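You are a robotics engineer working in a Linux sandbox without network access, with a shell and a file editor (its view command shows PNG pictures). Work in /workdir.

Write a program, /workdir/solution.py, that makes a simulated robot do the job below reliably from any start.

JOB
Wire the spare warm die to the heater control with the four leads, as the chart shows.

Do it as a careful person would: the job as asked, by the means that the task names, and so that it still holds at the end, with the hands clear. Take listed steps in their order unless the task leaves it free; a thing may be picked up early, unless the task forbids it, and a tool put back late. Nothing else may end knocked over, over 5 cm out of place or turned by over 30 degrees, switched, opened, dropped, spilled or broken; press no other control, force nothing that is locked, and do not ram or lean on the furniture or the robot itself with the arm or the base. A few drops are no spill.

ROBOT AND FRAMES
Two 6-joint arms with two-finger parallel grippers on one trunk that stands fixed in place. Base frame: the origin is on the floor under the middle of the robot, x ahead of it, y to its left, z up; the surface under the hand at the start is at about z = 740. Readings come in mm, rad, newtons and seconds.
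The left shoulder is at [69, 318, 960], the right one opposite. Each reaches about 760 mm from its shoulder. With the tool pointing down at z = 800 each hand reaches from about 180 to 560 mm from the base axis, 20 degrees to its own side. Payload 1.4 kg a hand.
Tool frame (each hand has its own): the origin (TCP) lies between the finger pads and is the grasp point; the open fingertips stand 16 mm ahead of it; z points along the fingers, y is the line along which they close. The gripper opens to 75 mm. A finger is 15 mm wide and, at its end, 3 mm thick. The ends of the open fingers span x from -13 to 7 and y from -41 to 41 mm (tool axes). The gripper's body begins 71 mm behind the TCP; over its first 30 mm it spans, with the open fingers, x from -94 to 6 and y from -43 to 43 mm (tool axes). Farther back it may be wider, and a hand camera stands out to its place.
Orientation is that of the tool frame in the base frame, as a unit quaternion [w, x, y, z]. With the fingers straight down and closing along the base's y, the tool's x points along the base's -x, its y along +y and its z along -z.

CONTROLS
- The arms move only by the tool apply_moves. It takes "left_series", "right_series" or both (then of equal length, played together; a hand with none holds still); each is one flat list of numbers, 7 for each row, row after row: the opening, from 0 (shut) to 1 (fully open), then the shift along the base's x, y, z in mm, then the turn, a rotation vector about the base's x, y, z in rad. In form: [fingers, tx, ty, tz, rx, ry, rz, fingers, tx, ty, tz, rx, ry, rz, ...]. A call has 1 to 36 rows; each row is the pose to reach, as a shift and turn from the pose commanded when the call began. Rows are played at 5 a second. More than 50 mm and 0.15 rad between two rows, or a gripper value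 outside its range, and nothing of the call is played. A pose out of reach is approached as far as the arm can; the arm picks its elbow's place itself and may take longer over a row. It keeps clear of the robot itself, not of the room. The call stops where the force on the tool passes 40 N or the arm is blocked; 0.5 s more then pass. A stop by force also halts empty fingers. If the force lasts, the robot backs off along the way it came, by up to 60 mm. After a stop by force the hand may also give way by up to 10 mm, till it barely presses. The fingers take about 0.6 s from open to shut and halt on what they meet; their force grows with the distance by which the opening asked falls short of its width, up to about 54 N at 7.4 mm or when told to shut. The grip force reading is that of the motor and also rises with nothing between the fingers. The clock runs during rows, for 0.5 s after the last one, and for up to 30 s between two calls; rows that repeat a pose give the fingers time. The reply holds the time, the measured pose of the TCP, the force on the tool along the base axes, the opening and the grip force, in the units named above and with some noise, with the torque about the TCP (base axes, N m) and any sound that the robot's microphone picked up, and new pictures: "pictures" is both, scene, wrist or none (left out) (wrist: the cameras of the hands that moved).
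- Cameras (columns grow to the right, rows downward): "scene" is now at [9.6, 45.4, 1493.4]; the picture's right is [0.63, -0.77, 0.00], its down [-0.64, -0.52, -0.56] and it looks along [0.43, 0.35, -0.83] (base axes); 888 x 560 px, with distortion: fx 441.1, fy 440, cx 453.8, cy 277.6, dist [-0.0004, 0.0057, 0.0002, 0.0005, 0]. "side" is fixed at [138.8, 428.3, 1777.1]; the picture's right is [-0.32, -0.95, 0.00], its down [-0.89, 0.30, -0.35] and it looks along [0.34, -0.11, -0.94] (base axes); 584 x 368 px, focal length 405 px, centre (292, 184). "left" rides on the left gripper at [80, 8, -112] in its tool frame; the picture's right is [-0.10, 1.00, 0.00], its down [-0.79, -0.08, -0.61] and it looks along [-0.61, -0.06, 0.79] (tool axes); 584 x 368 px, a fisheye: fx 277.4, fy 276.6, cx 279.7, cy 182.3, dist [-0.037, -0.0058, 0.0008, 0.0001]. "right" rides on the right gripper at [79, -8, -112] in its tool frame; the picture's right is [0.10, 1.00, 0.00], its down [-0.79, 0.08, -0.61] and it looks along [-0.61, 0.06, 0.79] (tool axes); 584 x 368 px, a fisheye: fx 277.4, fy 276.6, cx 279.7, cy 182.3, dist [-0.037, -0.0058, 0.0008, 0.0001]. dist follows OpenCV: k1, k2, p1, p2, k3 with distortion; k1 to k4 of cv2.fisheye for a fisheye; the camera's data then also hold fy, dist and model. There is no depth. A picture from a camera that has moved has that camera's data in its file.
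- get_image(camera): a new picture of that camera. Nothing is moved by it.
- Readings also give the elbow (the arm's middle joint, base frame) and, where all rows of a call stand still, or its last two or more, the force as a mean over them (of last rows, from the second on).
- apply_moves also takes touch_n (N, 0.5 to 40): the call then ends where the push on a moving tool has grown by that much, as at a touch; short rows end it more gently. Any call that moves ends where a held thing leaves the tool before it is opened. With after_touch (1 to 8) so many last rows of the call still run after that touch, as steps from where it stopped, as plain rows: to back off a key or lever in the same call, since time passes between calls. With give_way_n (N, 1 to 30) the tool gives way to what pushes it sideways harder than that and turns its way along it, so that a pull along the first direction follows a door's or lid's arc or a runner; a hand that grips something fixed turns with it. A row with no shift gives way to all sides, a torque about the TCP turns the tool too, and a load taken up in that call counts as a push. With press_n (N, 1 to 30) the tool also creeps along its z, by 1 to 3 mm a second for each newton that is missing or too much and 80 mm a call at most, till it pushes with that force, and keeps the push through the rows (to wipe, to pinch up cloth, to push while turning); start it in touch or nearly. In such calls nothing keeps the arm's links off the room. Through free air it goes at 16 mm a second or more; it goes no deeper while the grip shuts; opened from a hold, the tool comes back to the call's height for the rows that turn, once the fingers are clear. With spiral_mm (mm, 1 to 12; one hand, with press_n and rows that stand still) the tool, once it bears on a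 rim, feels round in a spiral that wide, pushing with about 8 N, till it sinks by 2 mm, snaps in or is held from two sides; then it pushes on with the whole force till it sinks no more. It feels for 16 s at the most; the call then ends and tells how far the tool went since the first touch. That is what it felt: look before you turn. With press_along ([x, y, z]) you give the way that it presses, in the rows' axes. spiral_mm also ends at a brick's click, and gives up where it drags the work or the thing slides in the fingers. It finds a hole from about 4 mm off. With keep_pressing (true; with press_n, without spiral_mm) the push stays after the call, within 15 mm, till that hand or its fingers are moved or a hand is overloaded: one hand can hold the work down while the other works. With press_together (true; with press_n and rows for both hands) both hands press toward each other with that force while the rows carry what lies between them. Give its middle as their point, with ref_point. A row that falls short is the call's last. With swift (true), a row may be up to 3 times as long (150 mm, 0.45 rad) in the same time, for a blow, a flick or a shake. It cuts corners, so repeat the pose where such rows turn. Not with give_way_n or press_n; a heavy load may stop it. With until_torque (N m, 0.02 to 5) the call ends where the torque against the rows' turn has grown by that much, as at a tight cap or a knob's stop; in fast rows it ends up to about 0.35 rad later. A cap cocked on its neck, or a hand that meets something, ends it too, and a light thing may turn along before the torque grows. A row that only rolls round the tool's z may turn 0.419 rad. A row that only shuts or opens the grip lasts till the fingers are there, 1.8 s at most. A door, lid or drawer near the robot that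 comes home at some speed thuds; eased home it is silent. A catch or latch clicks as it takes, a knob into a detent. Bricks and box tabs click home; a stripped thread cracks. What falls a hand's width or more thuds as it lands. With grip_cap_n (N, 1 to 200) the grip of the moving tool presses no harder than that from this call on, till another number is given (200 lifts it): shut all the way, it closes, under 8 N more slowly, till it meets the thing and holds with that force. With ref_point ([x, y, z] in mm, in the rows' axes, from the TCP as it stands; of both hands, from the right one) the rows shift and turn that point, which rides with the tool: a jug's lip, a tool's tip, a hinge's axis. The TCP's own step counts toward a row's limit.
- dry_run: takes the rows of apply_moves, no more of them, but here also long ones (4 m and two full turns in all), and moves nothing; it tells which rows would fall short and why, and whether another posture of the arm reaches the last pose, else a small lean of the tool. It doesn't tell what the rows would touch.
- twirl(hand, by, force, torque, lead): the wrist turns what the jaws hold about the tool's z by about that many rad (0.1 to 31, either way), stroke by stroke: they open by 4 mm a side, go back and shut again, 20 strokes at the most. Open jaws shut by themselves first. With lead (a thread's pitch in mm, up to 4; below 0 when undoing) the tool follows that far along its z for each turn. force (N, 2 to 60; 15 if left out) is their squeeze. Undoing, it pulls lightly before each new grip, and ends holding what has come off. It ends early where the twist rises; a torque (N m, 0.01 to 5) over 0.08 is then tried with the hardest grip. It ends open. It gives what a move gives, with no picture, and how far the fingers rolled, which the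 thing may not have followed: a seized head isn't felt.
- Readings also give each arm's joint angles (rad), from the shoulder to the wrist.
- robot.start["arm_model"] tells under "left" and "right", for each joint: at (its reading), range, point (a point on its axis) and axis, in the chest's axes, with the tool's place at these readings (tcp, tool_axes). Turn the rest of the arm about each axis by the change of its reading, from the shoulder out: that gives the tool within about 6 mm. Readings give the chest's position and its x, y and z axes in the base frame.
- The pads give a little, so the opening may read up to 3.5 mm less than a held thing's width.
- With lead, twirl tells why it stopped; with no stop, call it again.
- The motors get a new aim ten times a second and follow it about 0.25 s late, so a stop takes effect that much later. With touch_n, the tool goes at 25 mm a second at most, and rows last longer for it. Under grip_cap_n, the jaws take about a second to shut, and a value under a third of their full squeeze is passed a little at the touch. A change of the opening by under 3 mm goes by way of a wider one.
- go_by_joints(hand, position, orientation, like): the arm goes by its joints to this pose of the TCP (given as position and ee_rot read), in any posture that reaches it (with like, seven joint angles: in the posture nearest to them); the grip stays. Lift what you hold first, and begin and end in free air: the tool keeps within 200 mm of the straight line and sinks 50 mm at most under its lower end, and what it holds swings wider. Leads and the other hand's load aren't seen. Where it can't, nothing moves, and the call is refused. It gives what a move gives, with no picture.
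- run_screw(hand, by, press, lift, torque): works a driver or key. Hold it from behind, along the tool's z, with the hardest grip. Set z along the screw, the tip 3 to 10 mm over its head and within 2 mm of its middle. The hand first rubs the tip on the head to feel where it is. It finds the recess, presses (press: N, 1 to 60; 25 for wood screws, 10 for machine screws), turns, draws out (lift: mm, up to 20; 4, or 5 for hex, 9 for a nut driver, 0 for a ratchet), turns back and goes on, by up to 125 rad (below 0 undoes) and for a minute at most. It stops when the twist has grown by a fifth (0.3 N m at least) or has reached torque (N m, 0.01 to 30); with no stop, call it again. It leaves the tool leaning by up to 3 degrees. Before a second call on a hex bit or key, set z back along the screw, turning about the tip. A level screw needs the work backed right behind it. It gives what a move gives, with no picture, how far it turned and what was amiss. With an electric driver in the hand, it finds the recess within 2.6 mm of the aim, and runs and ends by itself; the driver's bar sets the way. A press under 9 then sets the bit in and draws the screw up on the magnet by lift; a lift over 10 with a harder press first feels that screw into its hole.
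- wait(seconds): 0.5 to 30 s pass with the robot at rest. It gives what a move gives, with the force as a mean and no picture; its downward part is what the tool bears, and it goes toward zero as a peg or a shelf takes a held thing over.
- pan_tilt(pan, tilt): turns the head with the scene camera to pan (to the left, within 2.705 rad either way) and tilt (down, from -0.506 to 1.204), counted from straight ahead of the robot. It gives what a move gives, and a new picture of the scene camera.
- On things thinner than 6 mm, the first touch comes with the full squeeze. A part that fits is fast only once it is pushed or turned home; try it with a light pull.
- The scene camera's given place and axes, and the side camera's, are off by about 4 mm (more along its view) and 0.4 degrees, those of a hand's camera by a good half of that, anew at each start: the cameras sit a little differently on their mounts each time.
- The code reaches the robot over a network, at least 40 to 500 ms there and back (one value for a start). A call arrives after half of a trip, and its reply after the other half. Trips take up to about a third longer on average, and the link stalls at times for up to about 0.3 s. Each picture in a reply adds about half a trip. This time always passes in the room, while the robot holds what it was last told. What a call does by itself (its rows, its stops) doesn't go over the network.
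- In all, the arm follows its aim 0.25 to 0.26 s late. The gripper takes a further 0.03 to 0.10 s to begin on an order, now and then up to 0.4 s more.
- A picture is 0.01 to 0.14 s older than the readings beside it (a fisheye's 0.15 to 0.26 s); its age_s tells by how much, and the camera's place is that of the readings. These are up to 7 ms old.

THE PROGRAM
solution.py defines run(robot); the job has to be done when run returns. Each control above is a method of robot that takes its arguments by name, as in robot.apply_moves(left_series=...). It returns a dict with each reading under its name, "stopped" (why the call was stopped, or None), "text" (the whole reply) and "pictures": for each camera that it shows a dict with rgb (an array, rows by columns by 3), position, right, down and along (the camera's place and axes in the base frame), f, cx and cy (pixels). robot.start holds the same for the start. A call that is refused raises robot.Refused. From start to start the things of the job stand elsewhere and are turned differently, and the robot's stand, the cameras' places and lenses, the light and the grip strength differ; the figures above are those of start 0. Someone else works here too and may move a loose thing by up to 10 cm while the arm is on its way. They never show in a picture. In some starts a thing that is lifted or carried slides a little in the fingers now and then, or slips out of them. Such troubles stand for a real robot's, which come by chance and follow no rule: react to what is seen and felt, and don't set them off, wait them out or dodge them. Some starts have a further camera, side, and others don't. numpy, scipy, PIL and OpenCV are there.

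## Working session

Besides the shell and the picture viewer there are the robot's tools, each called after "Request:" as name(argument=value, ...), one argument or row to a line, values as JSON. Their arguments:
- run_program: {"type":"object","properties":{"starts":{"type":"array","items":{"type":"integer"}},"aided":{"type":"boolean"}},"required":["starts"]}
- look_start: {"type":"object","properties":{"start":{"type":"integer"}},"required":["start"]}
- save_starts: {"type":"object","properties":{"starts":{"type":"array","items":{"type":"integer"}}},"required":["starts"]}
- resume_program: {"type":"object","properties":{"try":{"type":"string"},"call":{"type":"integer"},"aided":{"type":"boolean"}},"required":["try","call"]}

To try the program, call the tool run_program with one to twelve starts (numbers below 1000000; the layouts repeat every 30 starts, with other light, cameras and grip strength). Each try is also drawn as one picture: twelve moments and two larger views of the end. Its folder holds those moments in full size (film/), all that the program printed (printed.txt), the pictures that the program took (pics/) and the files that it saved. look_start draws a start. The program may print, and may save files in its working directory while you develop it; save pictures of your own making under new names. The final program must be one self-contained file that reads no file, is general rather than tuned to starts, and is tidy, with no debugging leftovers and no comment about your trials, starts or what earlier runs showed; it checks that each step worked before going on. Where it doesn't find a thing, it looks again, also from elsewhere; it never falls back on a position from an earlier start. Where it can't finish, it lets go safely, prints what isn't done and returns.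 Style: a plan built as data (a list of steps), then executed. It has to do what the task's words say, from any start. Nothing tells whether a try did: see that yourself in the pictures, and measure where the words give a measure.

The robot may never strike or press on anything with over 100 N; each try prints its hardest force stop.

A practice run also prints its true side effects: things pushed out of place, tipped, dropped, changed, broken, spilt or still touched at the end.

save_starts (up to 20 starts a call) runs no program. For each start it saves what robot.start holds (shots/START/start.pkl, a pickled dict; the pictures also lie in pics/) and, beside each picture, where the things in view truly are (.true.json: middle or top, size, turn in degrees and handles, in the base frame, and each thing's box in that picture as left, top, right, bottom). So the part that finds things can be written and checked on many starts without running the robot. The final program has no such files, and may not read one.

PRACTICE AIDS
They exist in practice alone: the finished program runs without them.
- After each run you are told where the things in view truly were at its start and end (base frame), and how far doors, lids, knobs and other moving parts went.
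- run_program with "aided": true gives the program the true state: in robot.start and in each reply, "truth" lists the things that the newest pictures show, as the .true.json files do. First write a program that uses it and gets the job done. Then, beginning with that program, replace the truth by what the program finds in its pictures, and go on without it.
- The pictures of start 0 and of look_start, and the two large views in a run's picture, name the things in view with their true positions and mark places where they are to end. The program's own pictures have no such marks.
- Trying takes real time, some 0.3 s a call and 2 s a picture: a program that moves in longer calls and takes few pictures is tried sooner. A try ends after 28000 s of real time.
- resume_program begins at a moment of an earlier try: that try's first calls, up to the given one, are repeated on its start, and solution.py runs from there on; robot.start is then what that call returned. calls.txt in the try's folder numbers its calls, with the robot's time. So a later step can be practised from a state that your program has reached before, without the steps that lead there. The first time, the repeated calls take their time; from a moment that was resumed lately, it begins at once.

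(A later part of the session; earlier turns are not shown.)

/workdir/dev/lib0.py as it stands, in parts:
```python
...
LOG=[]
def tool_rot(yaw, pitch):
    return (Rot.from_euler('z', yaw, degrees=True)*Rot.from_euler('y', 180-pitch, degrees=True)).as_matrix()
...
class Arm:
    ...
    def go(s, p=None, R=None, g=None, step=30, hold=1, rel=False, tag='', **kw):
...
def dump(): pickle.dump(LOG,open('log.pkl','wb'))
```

Request:
run_program(
  starts=[2],
  aided=true,
)

```text
start 2: the program ran to its end; ended at 26 s after 12 calls; force stops 0; side effects: none; picture: runs/004_start2/film.png
truly, at the start (base frame, mm): red lead middle [454.0, 267.0, 743.0]; red plug middle [432.0, 506.0, 747.0], turned 134.0 degrees; red plug middle [479.0, 28.0, 747.0], turned -131.0 degrees; orange lead middle [319.0, 275.0, 743.0]; orange plug middle [318.0, 515.0, 747.0], turned 117.0 degrees; orange plug middle [322.0, 36.0, 747.0], turned -129.0 degrees; green lead middle [646.0, 237.0, 743.0]; green plug middle [603.0, -7.0, 747.0], turned 18.0 degrees; blue lead middle [376.0, 441.0, 743.0]; blue plug middle [368.0, 691.0, 747.0], turned 69.0 degrees; blue plug middle [383.0, 192.0, 747.0], turned -69.0 degrees
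truly, at the end (base frame, mm): red lead middle [454.0, 267.0, 743.0]; red plug middle [432.0, 506.0, 747.0], turned 134.0 degrees; red plug middle [479.0, 28.0, 747.0], turned -131.0 degrees; orange lead middle [319.0, 275.0, 743.0]; orange plug middle [318.0, 515.0, 747.0], turned 117.0 degrees; orange plug middle [322.0, 36.0, 747.0], turned -129.0 degrees; green lead middle [646.0, 237.0, 743.0]; green plug middle [603.0, -7.0, 747.0], turned 18.0 degrees; blue lead middle [376.0, 441.0, 743.0]; blue plug middle [368.0, 691.0, 747.0], turned 69.0 degrees; blue plug middle [383.0, 192.0, 747.0], turned -69.0 degrees; wiring chart middle [806.0, 344.0, 903.0], turned -86.0 degrees
-0.23  0.12] F [ 0.7 -0.2  0.2] w 38.0 0.0 None
i left t 21.8 cmd [432. 506. 830.] err [-0.2  0.3 -0.5] [-0.01 -0.51 -0.58] F [-3.1 -1.3 -0.7] w 38.0 0.1 None
j left t 25.4 cmd [432. 506. 770.] err [0.5 1.4 0.7] [-0.13 -0.49 -0.  ] F [ 0.9  1.5 -0.6] w 38.0 0.0 None
{'stopped': None, 'text': "left hand would fall short: row 1 (row 1: the arm can't take that pose from this posture; short by 181.0 mm and 0.0 rad; no clear posture reaches the last pose from here)", 'left hand would fall short': "row 1 (row 1: the arm can't take that pose from this posture; short by 181.0 mm and 0.0 rad; no clear posture reaches the last pose from here)", 'truth': [{'name': 'red lead', 'centre': [454.0, 267.0, 743.0], 'corners': [[434.0, 483.0, 747.0], [476.0, 51.0, 747.0], [476.0, 51.0, 747.0], [434.0, 483.0, 747.0]], 'top_z': 747.0}, {'name': 'red plug', 'centre': [432.0, 506.0, 747.0], 'size': [14.0, 14.0, 50.0], 'yaw': 134.0, 'tilt': 90, 'foot_top_z': [740.0, 754.0]}, {'name': 'red plug', 'centre': [479.0, 28.0, 747.0], 'size': [14.0, 14.0, 50.0], 'yaw': -131.0, 'tilt': 90, 'foot_top_z': [740.0, 754.0]},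 {'name': 'orange lead', 'centre': [319.0, 275.0, 743.0], 'corners': [[318.0, 492.0, 747.0], [322.0, 58.0, 747.0], [322.0, 58.0, 747.0], [318.0, 492.0, 747.0]], 'top_z': 747.0}, {'name': 'orange plug', 'centre': [318.0, 515.0, 747.0], 'size': [14.0, 14.0, 50.0], 'yaw': 117.0, 'tilt': 90, 'foot_top_z': [740.0, 754.0]}, {'name': 'orange plug', 'centre': [322.0, 36.0, 747.0], 'size': [14.0, 14.0, 50.0], 'yaw': -129.0, 'tilt': 90, 'foot_top_z': [740.0, 754.0]}, {'name': 'green lead', 'centre': [646.0, 237.0, 743.0], 'corners': [[606.0, 26.0, 747.0], [606.0, 26.0, 747.0], [644.0, 459.0, 747.0], [644.0, 459.0, 747.0]], 'top_z': 747.0}, {'name': 'green plug', 'centre': [603.0, -7.0, 747.0], 'size': [14.0, 14.0, 70.0], 'yaw': 18.0, 'tilt': 90, 'foot_top_z': [740.0, 754.0]}, {'name': 'blue lead', 'centre': [376.0, 441.0, 743.0], 'corners': [[369.0, 658.0, 747.0], [382.0, 225.0, 747.0], [382.0, 225.0, 747.0], [369.0, 658.0, 747.0]], 'top_z': 747.0}, {'name': 'blue plug', 'centre': [368.0, 691.0, 747.0], 'size': [14.0, 14.0, 70.0], 'yaw': 69.0, 'tilt': 90, 'foot_top_z': [740.0, 754.0]}, {'name': 'blue plug', 'centre': [383.0, 192.0, 747.0], 'size': [14.0, 14.0, 70.0], 'yaw': -69.0, 'tilt': 90, 'foot_top_z': [740.0, 754.0]}, {'name': 'wiring chart', 'centre': [806.0, 344.0, 903.0], 'size': [420.0, 193.0, 325.0], 'yaw': -86.0, 'tilt': 0, 'foot_top_z': [740.0, 1065.0]}], 'pictures': {}}
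```

```bash
cd /workdir; ls -R runs/004_start2; cat runs/004_start2/calls.txt; tail -n +2 runs/004_start2/printed.txt | cut -c1-400
```

```text
runs/004_start2:
calls.txt
film
film.png
log.pkl
pics
printed.txt
solution.py

runs/004_start2/film:
00_0s.png
01_1s.png
02_1s.png
03_7s.png
04_7s.png
05_9s.png
06_9s.png
07_17s.png
08_17s.png
09_25s.png
10_25s.png
11_26s.png

runs/004_start2/pics:
000_left.json
000_left.png
000_right.json
000_right.png
000_scene.json
000_scene.png
000_side.json
000_side.png
001_scene.json
001_scene.png
002_left.json
002_left.png
003_left.json
003_left.png
004_left.json
004_left.png
006_left.json
006_left.png
006_scene.json
006_scene.png
007_left.json
007_left.png
008_left.json
008_left.png
009_left.json
009_left.png
011_left.json
011_left.png
013_left.json
013_left.png
013_scene.json
013_scene.png
1 1.2 s pan_tilt
2 3.1 s apply_moves
3 5.1 s apply_moves
4 6.6 s apply_moves
5 8.6 s apply_moves
6 11.5 s apply_moves
7 13.0 s apply_moves
8 16.8 s apply_moves
9 18.0 s apply_moves
10 21.8 s apply_moves
11 25.4 s apply_moves
12 25.8 s dry_run
time_s: 1.2
left_position: [287.5, 443.2, 952.2]
left_ee_rot: [-0.001, -0.001, 1.0, 0.003]
left_contact_force: [-0.1, -0.1, -0.5]
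left_moment: [-0.02, -0.02, 0.01]
left_grip_width: 75.0
left_grip_force: 0.0
left_joint angles: [-0.483, 0.138, 0.0, 1.789, 1.215, 1.576, -0.48]
left_elbow: [109.9, 326.0, 1222.0]
right_position: [315.5, -348.3, 946.1]
right_ee_rot: [-0.004, 0.001, 1.0, -0.006]
right_contact_force: [0.8, 0.3, -0.1]
right_moment: [0.0, -0.01, 0.01]
right_grip_width: 75.0
right_grip_force: 0.0
right_joint angles: [-0.152, 0.133, 0.0, 1.82, 1.194, 1.585, -0.15]
right_elbow: [113.9, -307.9, 1222.1]
chest position: [-0.1, -0.1, 960.1]
chest axes: [[1.0, 0.0, 0.0], [0.0, 1.0, 0.0], [0.0, 0.0, 1.0]]
head pan, tilt: [0.45, 0.901]
a left t 3.1 cmd [380. 440. 900.] err [-0.9  3.1  2.8] [ 0.25 -0.04 -0.07] F [0.4 0.5 1.7] w 75.0 0.0 None
time_s: 3.1
left_position: [379.1, 443.1, 902.8]
left_ee_rot: [0.174, 0.001, 0.985, 0.002]
left_contact_force: [0.4, 0.5, 1.7]
left_moment: [0.0, 0.01, -0.01]
left_grip_width: 75.0
left_grip_force: 0.0
left_joint angles: [-0.438, 0.194, 0.0, 1.916, 0.71, 1.429, -0.417]
left_elbow: [124.0, 329.9, 1219.3]
right_position: [315.5, -348.3, 946.1]
right_ee_rot: [-0.004, 0.001, 1.0, -0.006]
right_contact_force: [-0.2, 0.3, -0.1]
right_moment: [0.0, -0.01, 0.0]
right_grip_width: 75.0
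right_grip_force: 0.0
right_joint angles: [-0.152, 0.133, 0.0, 1.82, 1.194, 1.585, -0.15]
right_elbow: [113.9, -307.9, 1222.1]
left joints allow a turn about the tool's z of: [1.571, -2.618]
chest position: [-0.1, -0.1, 960.1]
chest axes: [[1.0, 0.0, 0.0], [0.0, 1.0, 0.0], [0.0, 0.0, 1.0]]
head pan, tilt: [0.45, 0.901]
b left t 5.1 cmd [470. 445. 800.] err [-2.4  2.5  0.7] [-0.21  0.19 -0.15] F [-4.3 -0.7 -1.1] w 75.0 0.1 None
c left t 6.6 cmd [470. 445. 800.] err [-0.8  0.5 -2.7] [ 0.14  0.56 -0.44] F [ 1.8  0.5 -1.4] w 75.0 0.1 None
d left t 8.6 cmd [470. 445. 800.] err [-1.4 -0.1 -2. ] [ 0.03  0.34 -0.11] F [ 0.9  0.3 -0.3] w 14.5 0.0 None
e left t 11.5 cmd [470. 200. 800.] err [0.9 3.7 1.1] [-0.01 -0.17 -0.36] F [-2.4  0.7  0.1] w 75.0 0.1 None
f left t 13.0 cmd [500. 230. 790.] err [-1.  -0.3  2.5] [ 0.11 -0.51  0.02] F [-2.  -0.4  0.2] w 13.7 0.0 None
g left t 16.8 cmd [383. 192. 800.] err [ 2.4  1.2 -1.2] [ 0.21 -0.04  0.25] F [ 0.9  0.4 -0.9] w 75.0 0.0 None
h left t 18.0 cmd [383. 192. 770.] err [2.3 0.3 4.7] [ 0.21 -0.23  0.12] F [ 0.7 -0.2  0.2] w 38.0 0.0 None
i left t 21.8 cmd [432. 506. 830.] err [-0.2  0.3 -0.5] [-0.01 -0.51 -0.58] F [-3.1 -1.3 -0.7] w 38.0 0.1 None
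j left t 25.4 cmd [432. 506. 770.] err [0.5 1.4 0.7] [-0.13 -0.49 -0.  ] F [ 0.9  1.5 -0.6] w 38.0 0.0 None
{'stopped': None, 'text': "left hand would fall short: row 1 (row 1: the arm can't take that pose from this posture; short by 181.0 mm and 0.0 rad; no clear posture reaches the last pose from here)", 'left hand would fall short': "row 1 (row 1: the arm can't take that pose from this posture; short by 181.0 mm and 0.0 rad; no clear posture reaches the last pose from here)", 'truth': [{'name': 'red 
```

View /workdir/runs/004_start2/film.png

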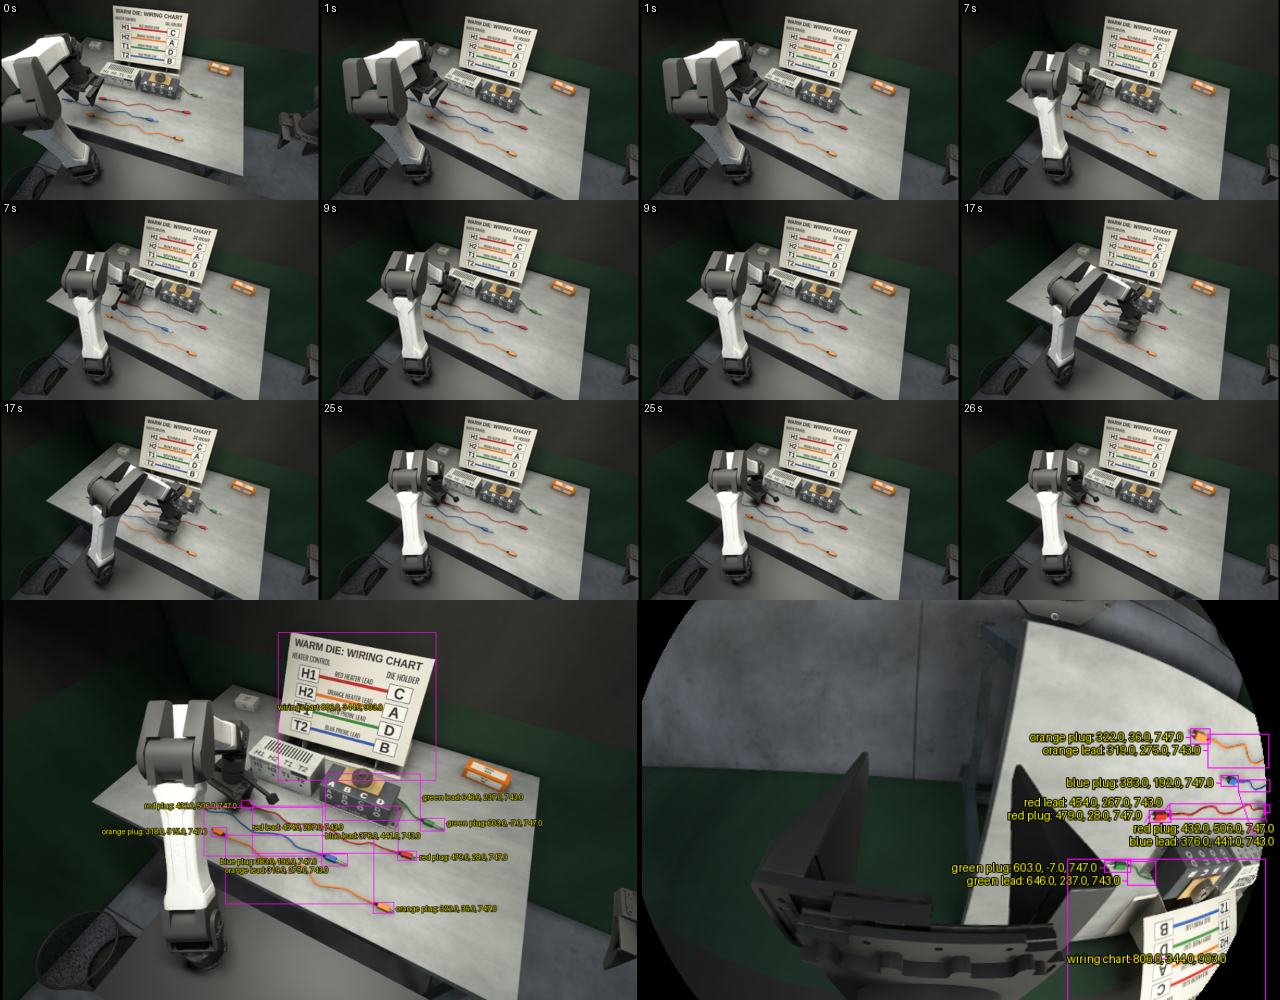

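```bash
cd /workdir; cat > tmp/grid.py <<'E'
import sys,cv2,numpy as np
# grid.py out cols scale files...
out,cols,sc=sys.argv[1],int(sys.argv[2]),float(sys.argv[3])
ims=[]
for f in sys.argv[4:]:
    im=cv2.imread(f)
    if f.endswith('left.png') or f.endswith('right.png'): im=im[::-1,::-1].copy()
    im=cv2.resize(im,(int(584*sc),int(368*sc)),interpolation=cv2.INTER_CUBIC)
    cv2.putText(im,f.split('/')[-1][:-4],(3,16),0,.6,(0,255,255),1); ims.append(im)
while len(ims)%cols: ims.append(ims[0]*0)
cv2.imwrite(out,np.vstack([np.hstack(ims[i:i+cols]) for i in range(0,len(ims),cols)]))
E
python3 tmp/grid.py tmp/a.png 2 1.3 runs/004_start2/pics/0{02,03,04,06,07,08,11,13}_left.png
```

```text
(no output)
```

View /workdir/tmp/a.png

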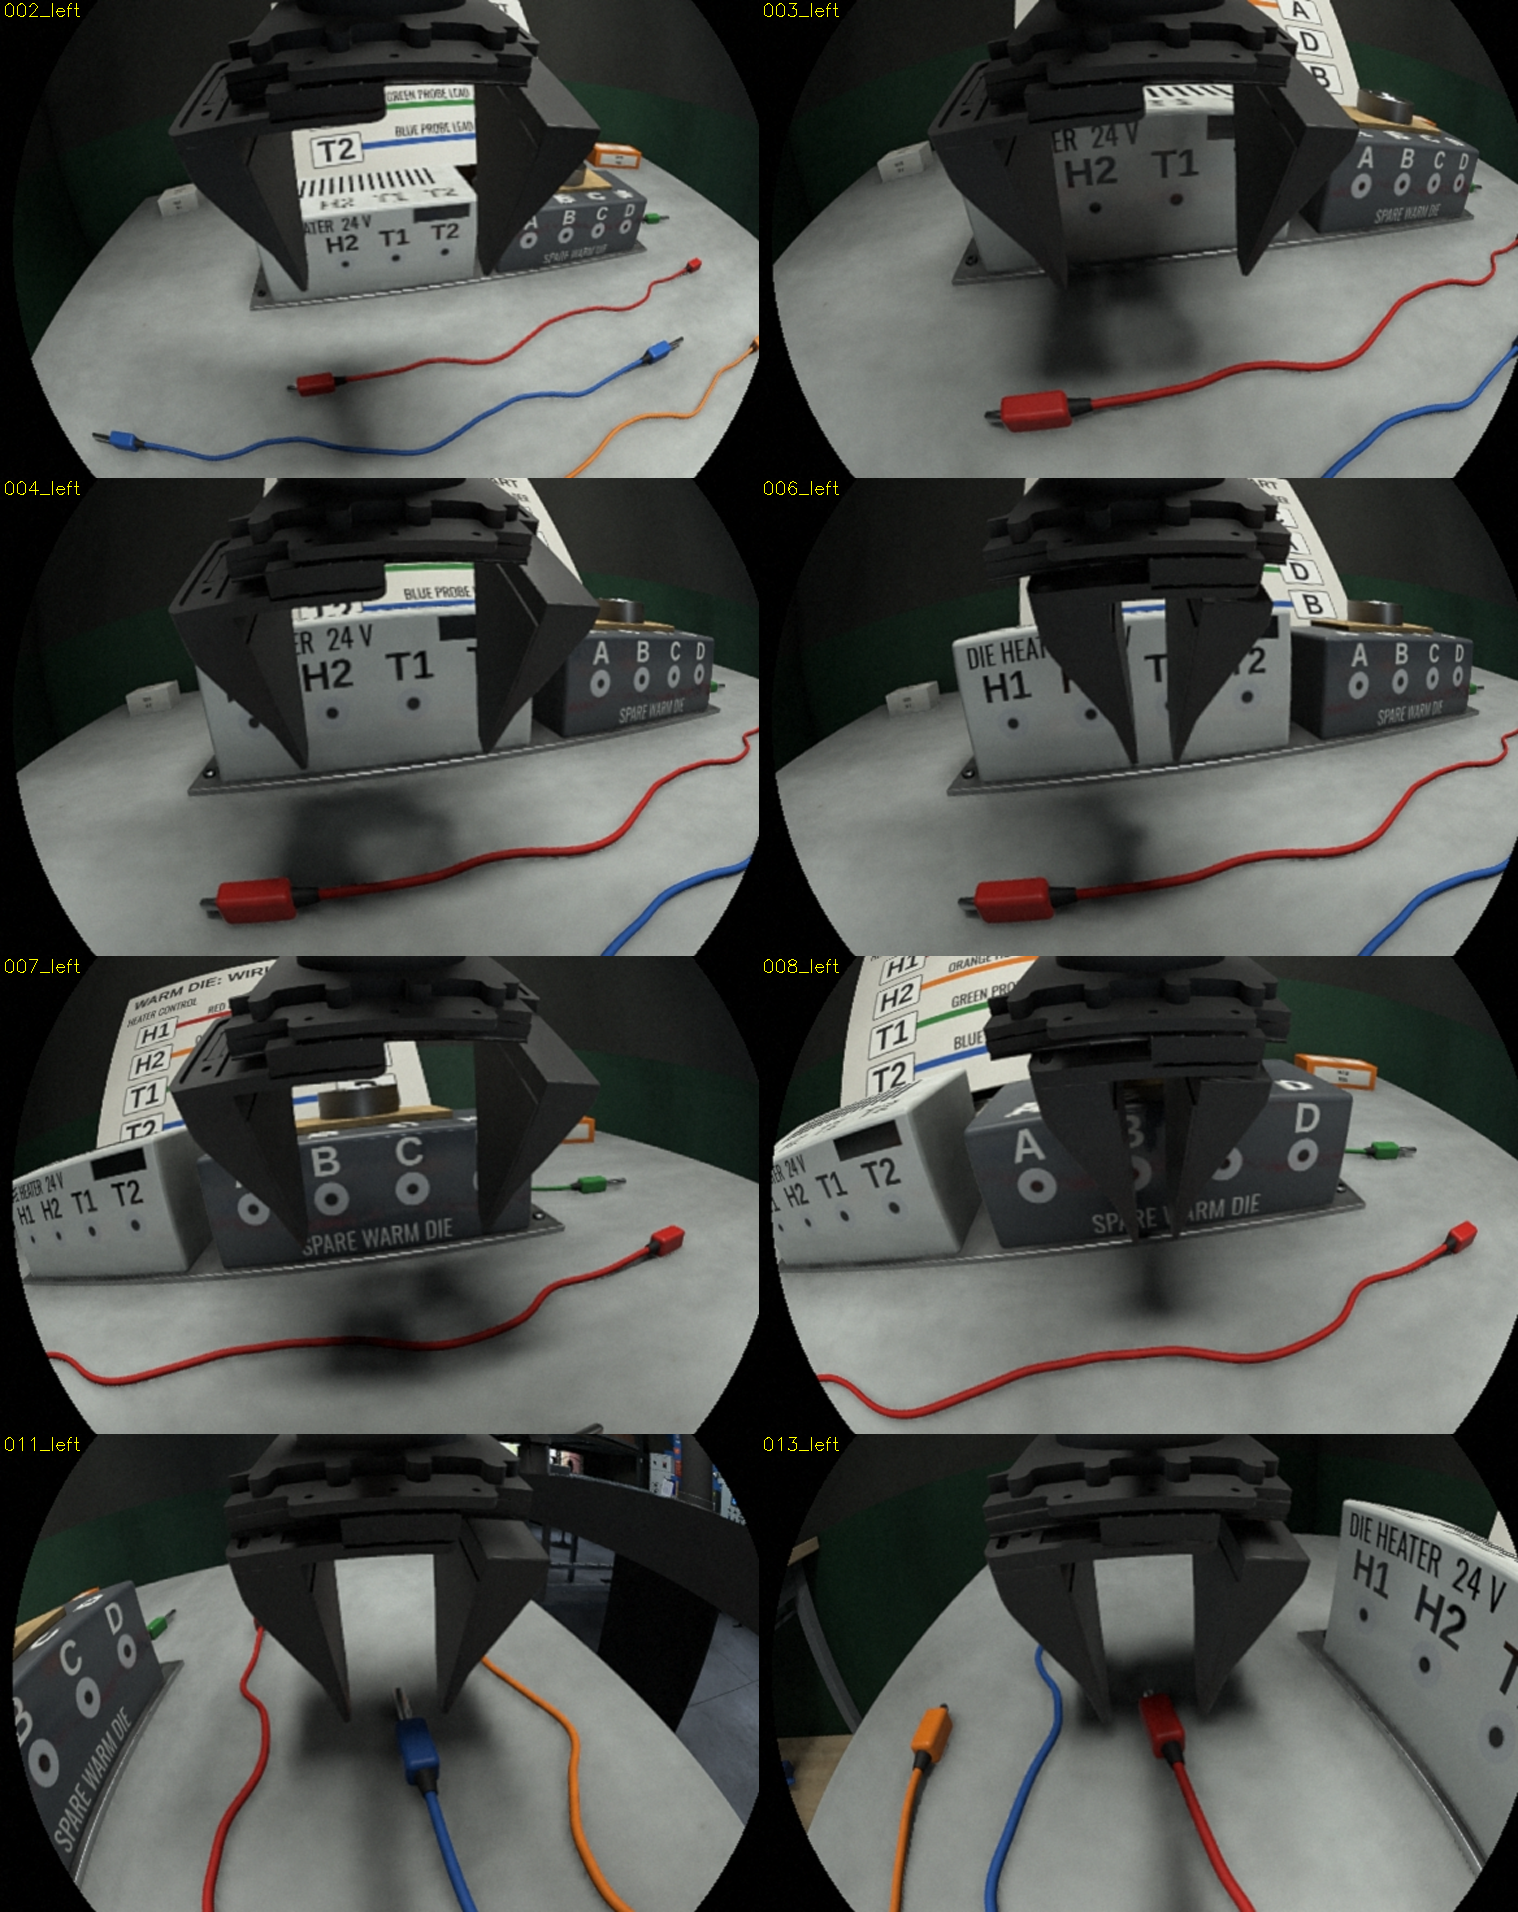

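```bash
cd /workdir; python3 - <<'E'
import cv2,numpy as np
def c(n,x,y):
    im=cv2.imread(f'runs/004_start2/pics/{n}_left.png')[::-1,::-1]
    return cv2.resize(im[y-40:y+40,x-60:x+60],None,fx=5,fy=5,interpolation=cv2.INTER_CUBIC)
cv2.imwrite('tmp/a.png',np.vstack([np.hstack([c('004',195,325),c('003',215,315)]),np.hstack([c('011',320,235),c('013',310,225)]),np.hstack([c('002',95,328),c('004',290,175)])]))
E
```

```text
(no output)
```

View /workdir/tmp/a.png

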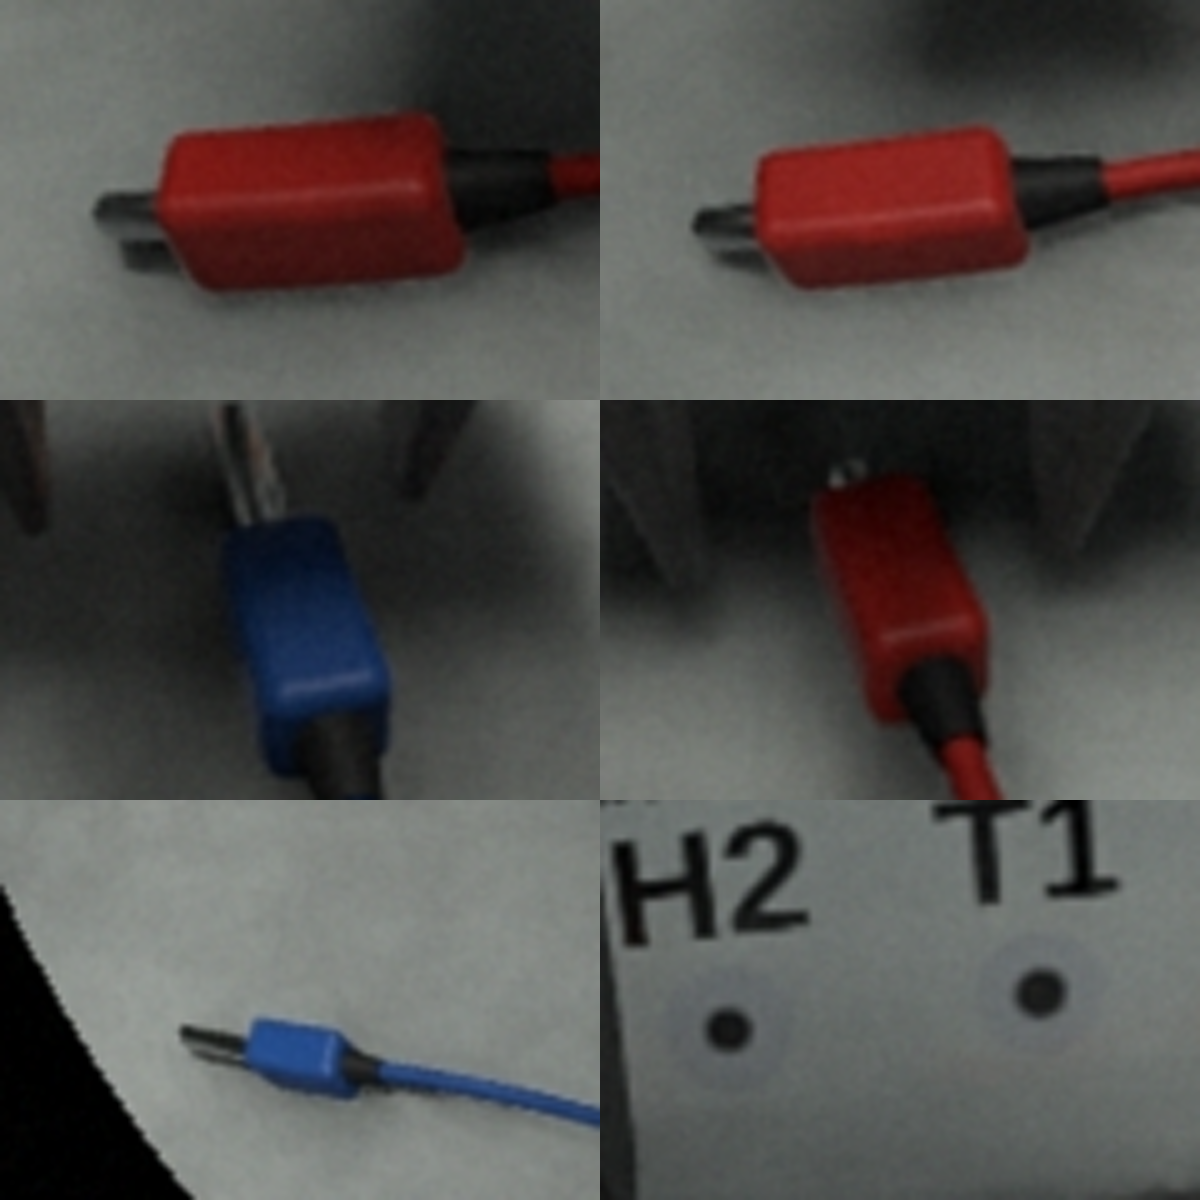

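```bash
cd /workdir; cat > dev/e2.py <<'E'
def run(robot):
    L=Arm(robot,'left'); Rr=Arm(robot,'right')
    L.go([300,480,930],tool_rot(0,20),tag='a')
    for p,y,ph,g in [([420,450,850],0,25,1),([470,450,800],0,35,1),([480,500,800],0,35,.2),([480,400,800],0,35,.2),([480,330,800],0,30,.2),([470,210,800],0,35,1),([480,260,800],0,35,.2),([480,160,800],0,35,.2),([400,200,880],15,20,1),([380,330,830],0,35,0),([420,420,900],-20,10,1),([480,330,930],0,0,0)]:
        L.go(p,tool_rot(y,ph),g=g,hold=3,pictures='wrist',tag='v')
    L.go([350,130,900],tool_rot(0,0),g=14/75,tag='side')
    Rr.go([330,-100,980],tool_rot(60,20),g=1,tag='r')
    Rr.go([370,30,930],tool_rot(85,45),g=1,hold=3,tag='r',pictures='both')
    L.go([350,130,900],tool_rot(0,0),g=1,hold=4,tag='side')
    LOG.append(('im',None,None,None,robot.get_image(camera='right')))
    L.go([350,150,900],tool_rot(-90,0),g=14/75,hold=4,tag='side',pictures='wrist')
    LOG.append(('im',None,None,None,robot.get_image(camera='right')))
    dump()
E
cat dev/lib0.py dev/e2.py > solution.py
```

```text
(no output)
```

Request:
run_program(
  starts=[13],
  aided=true,
)

```text
start 13: the program ran to its end; ended at 41 s after 20 calls; force stops 0; side effects: none; picture: runs/005_start13/film.png
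truly, at the start (base frame, mm): red lead middle [437.0, 281.0, 743.0]; red plug middle [438.0, 521.0, 747.0], turned 128.0 degrees; red plug middle [438.0, 41.0, 747.0], turned -137.0 degrees; orange lead middle [314.0, 273.0, 743.0]; orange plug middle [338.0, 511.0, 747.0], turned 111.0 degrees; orange plug middle [291.0, 34.0, 747.0], turned -135.0 degrees; green lead middle [494.0, 444.0, 743.0]; green plug middle [472.0, 693.0, 747.0], turned 83.0 degrees; green plug middle [515.0, 195.0, 747.0], turned -80.0 degrees; blue lead middle [370.0, 368.0, 743.0]; blue plug middle [355.0, 618.0, 747.0], turned 71.0 degrees; blue plug middle [383.0, 119.0, 747.0], turned -68.0 degrees
truly, at the end (base frame, mm): red lead middle [437.0, 281.0, 743.0]; red plug middle [438.0, 521.0, 747.0], turned 128.0 degrees; red plug middle [438.0, 41.0, 747.0], turned -137.0 degrees; orange lead middle [314.0, 273.0, 743.0]; orange plug middle [338.0, 511.0, 747.0], turned 111.0 degrees; orange plug middle [291.0, 34.0, 747.0], turned -135.0 degrees; green lead middle [494.0, 444.0, 743.0]; green plug middle [472.0, 693.0, 747.0], turned 83.0 degrees; green plug middle [515.0, 195.0, 747.0], turned -80.0 degrees; blue lead middle [370.0, 368.0, 743.0]; blue plug middle [355.0, 618.0, 747.0], turned 71.0 degrees; blue plug middle [383.0, 119.0, 747.0], turned -68.0 degrees; wiring chart middle [773.0, 296.0, 903.0], turned -98.0 degrees
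a left t 2.0 cmd [300. 480. 930.] err [-0.7  1.7  0.8] [0.09 0.19 0.13] F [0.7 1.1 0.9] w 75.0 0.0 None
v left t 4.3 cmd [420. 450. 850.] err [-2.8 -1.4  1.4] [-0.09  0.04 -0.14] F [-2.1 -0.1  0.9] w 75.0 0.1 None
v left t 6.2 cmd [470. 450. 800.] err [-0.5  2.8  2.5] [ 0.36 -0.17 -0.01] F [-0.7 -0.6  0.8] w 75.0 0.0 None
v left t 7.9 cmd [480. 500. 800.] err [0.1 1.3 2.3] [ 0.33 -0.38  0.1 ] F [-2.  -1.8  0.1] w 14.8 0.0 None
v left t 10.1 cmd [480. 400. 800.] err [ 1.   1.9 -2. ] [-0.18  0.2  -0.18] F [ 2.4  0.7 -1.1] w 14.8 0.0 None
v left t 12.0 cmd [480. 330. 800.] err [ 0.9 -0.9 -1.6] [0.   0.09 0.  ] F [-0.9  0.4 -0.3] w 14.8 0.0 None
v left t 14.3 cmd [470. 210. 800.] err [-1.1  0.9 -2.8] [-0.12  0.56 -0.4 ] F [0.  1.5 0.2] w 74.7 0.1 None
v left t 16.0 cmd [480. 260. 800.] err [-0.4  0.1 -1.8] [-0.03  0.09  0.11] F [-2.  -0.2  0. ] w 14.8 0.1 None
v left t 18.2 cmd [480. 160. 800.] err [ 2.1 -0.7  2.1] [-0.22 -0.17 -0.07] F [-1.9  0.7  0.8] w 14.8 0.0 None
v left t 20.3 cmd [400. 200. 880.] err [-2.2  1.2 -2.7] [ 0.54  0.22 -0.32] F [-0.1 -0.9 -0.3] w 74.7 0.0 None
v left t 22.6 cmd [380. 330. 830.] err [ 2.6 -2.2 -0.6] [0.04 0.09 0.25] F [ 0.9 -0.5 -0.9] w 0.0 38.1 None
v left t 24.9 cmd [420. 420. 900.] err [ 1.1 -0.7  1.7] [-0.02 -0.25 -0.11] F [-2.1 -0.2 -0.5] w 74.9 0.0 None
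v left t 27.1 cmd [480. 330. 930.] err [ 0.4 -1.   2.1] [-0.34 -0.23 -0.23] F [-4.6  0.  -1.5] w 0.0 37.3 None
side left t 29.8 cmd [350. 130. 900.] err [-0.6  1.  -1. ] [-0.34  0.57 -0.34] F [ 3.  -0.5  0.1] w 14.1 0.1 None
r right t 32.7 cmd [ 330. -100.  980.] err [ 3.2 -3.1  0.9] [-0.2  -0.15 -0.51] F [-2.  -1.6 -0.9] w 75.0 0.0 None
r right t 35.2 cmd [370.  30. 930.] err [-0.2 -2.8  2.4] [-0.14  0.14 -0.21] F [-1.  -1.  -0.1] w 75.0 0.1 None
side left t 37.4 cmd [350. 130. 900.] err [-0.5  1.6 -1. ] [ 0.    0.23 -0.23] F [ 1.9 -0.4 -0.4] w 75.0 0.1 None
side left t 40.0 cmd [350. 150. 900.] err [-0.9 -7.  -1.8] [ 0.41  0.25 36.51] F [-3.3  2.6 -1.9] w 13.9 0.0 None
```

```bash
cd /workdir; ls runs/005_start13/pics/*.png | xargs -n1 basename | tr '\n' ' '; python3 tmp/grid.py tmp/a.png 3 1 $(ls runs/005_start13/pics/*{left,right}.png | grep -v 000_)
```

```text
000_left.png 000_right.png 000_scene.png 000_side.png 002_left.png 003_left.png 005_left.png 006_left.png 007_left.png 009_left.png 010_left.png 011_left.png 013_left.png 014_left.png 015_left.png 017_left.png 021_right.png 021_scene.png 023_right.png 024_left.png 025_right.png 
```

View /workdir/tmp/a.png

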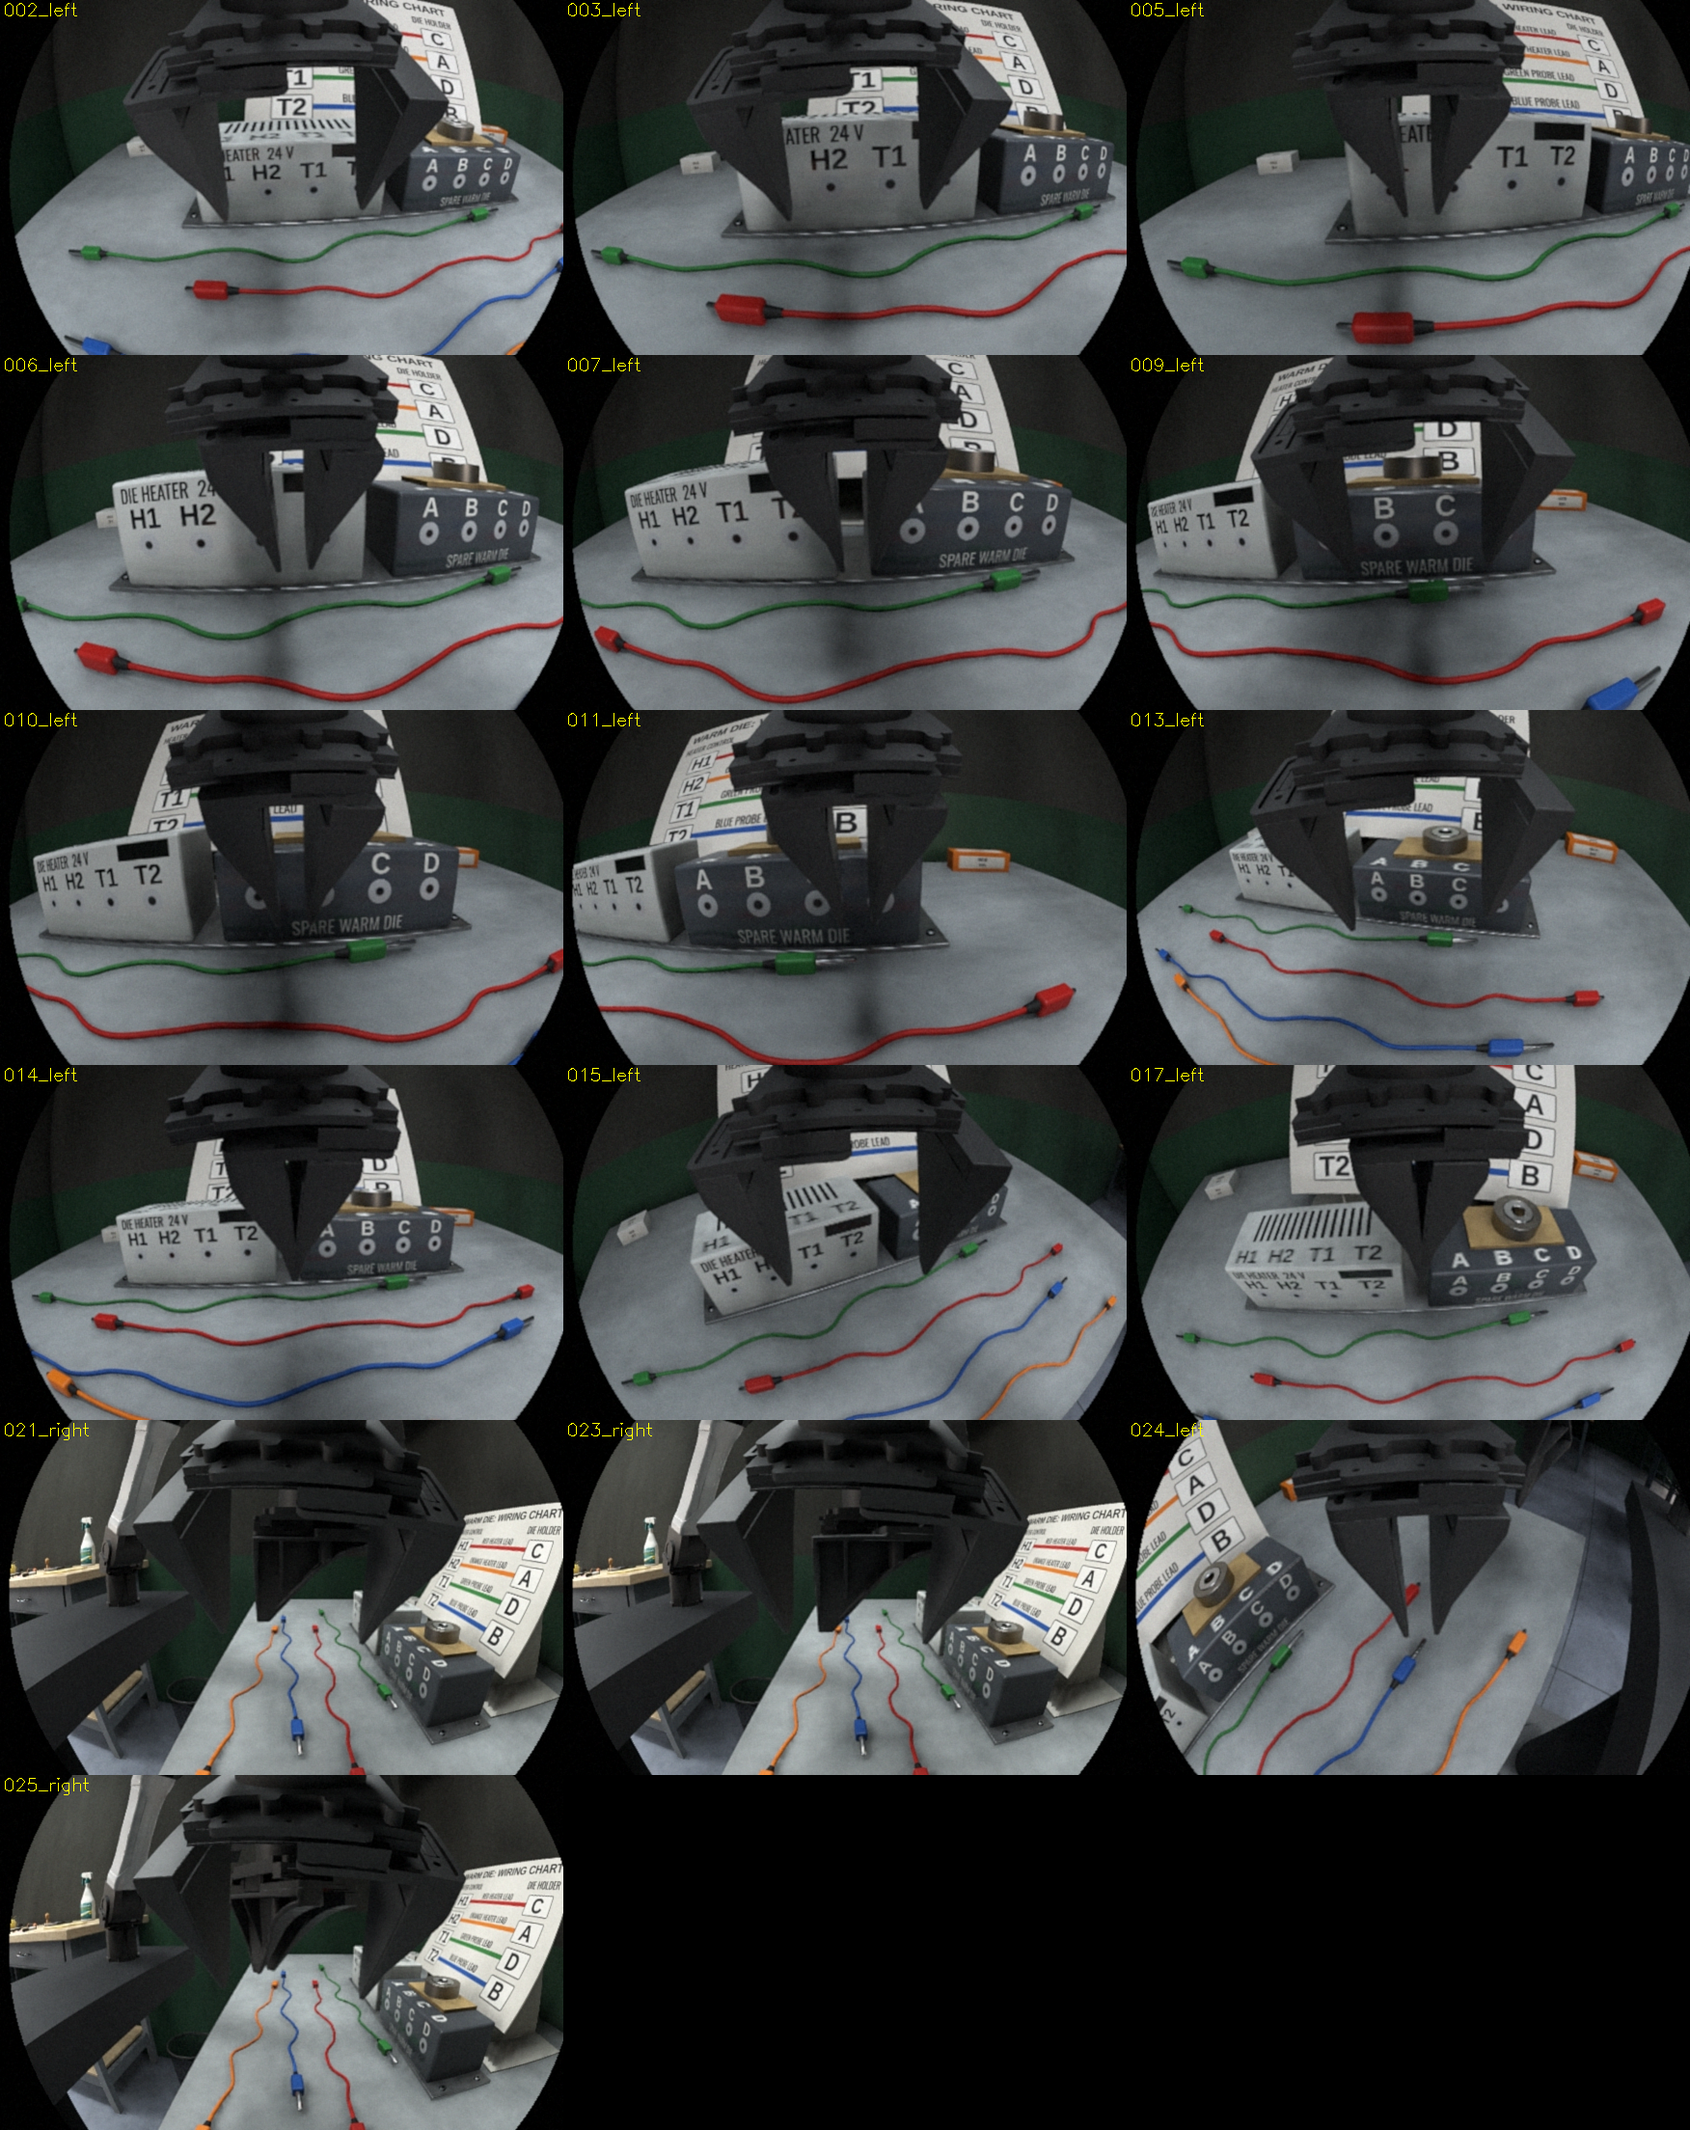

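```bash
cd /workdir; python3 - <<'E'
import cv2,numpy as np
def c(n,x,y,d='005_start13'):
    im=cv2.imread(f'runs/{d}/pics/{n}.png')[::-1,::-1]
    im=(255*(im/255.)**.5).astype(np.uint8)
    return cv2.resize(im[y-80:y+80,x-90:x+90],None,fx=4,fy=4,interpolation=cv2.INTER_CUBIC)
cv2.imwrite('tmp/a.png',np.vstack([np.hstack([c('021_right',310,150),c('023_right',310,150)]),np.hstack([c('025_right',310,150),c('024_left',300,160)])]))
E
```

```text
(no output)
```

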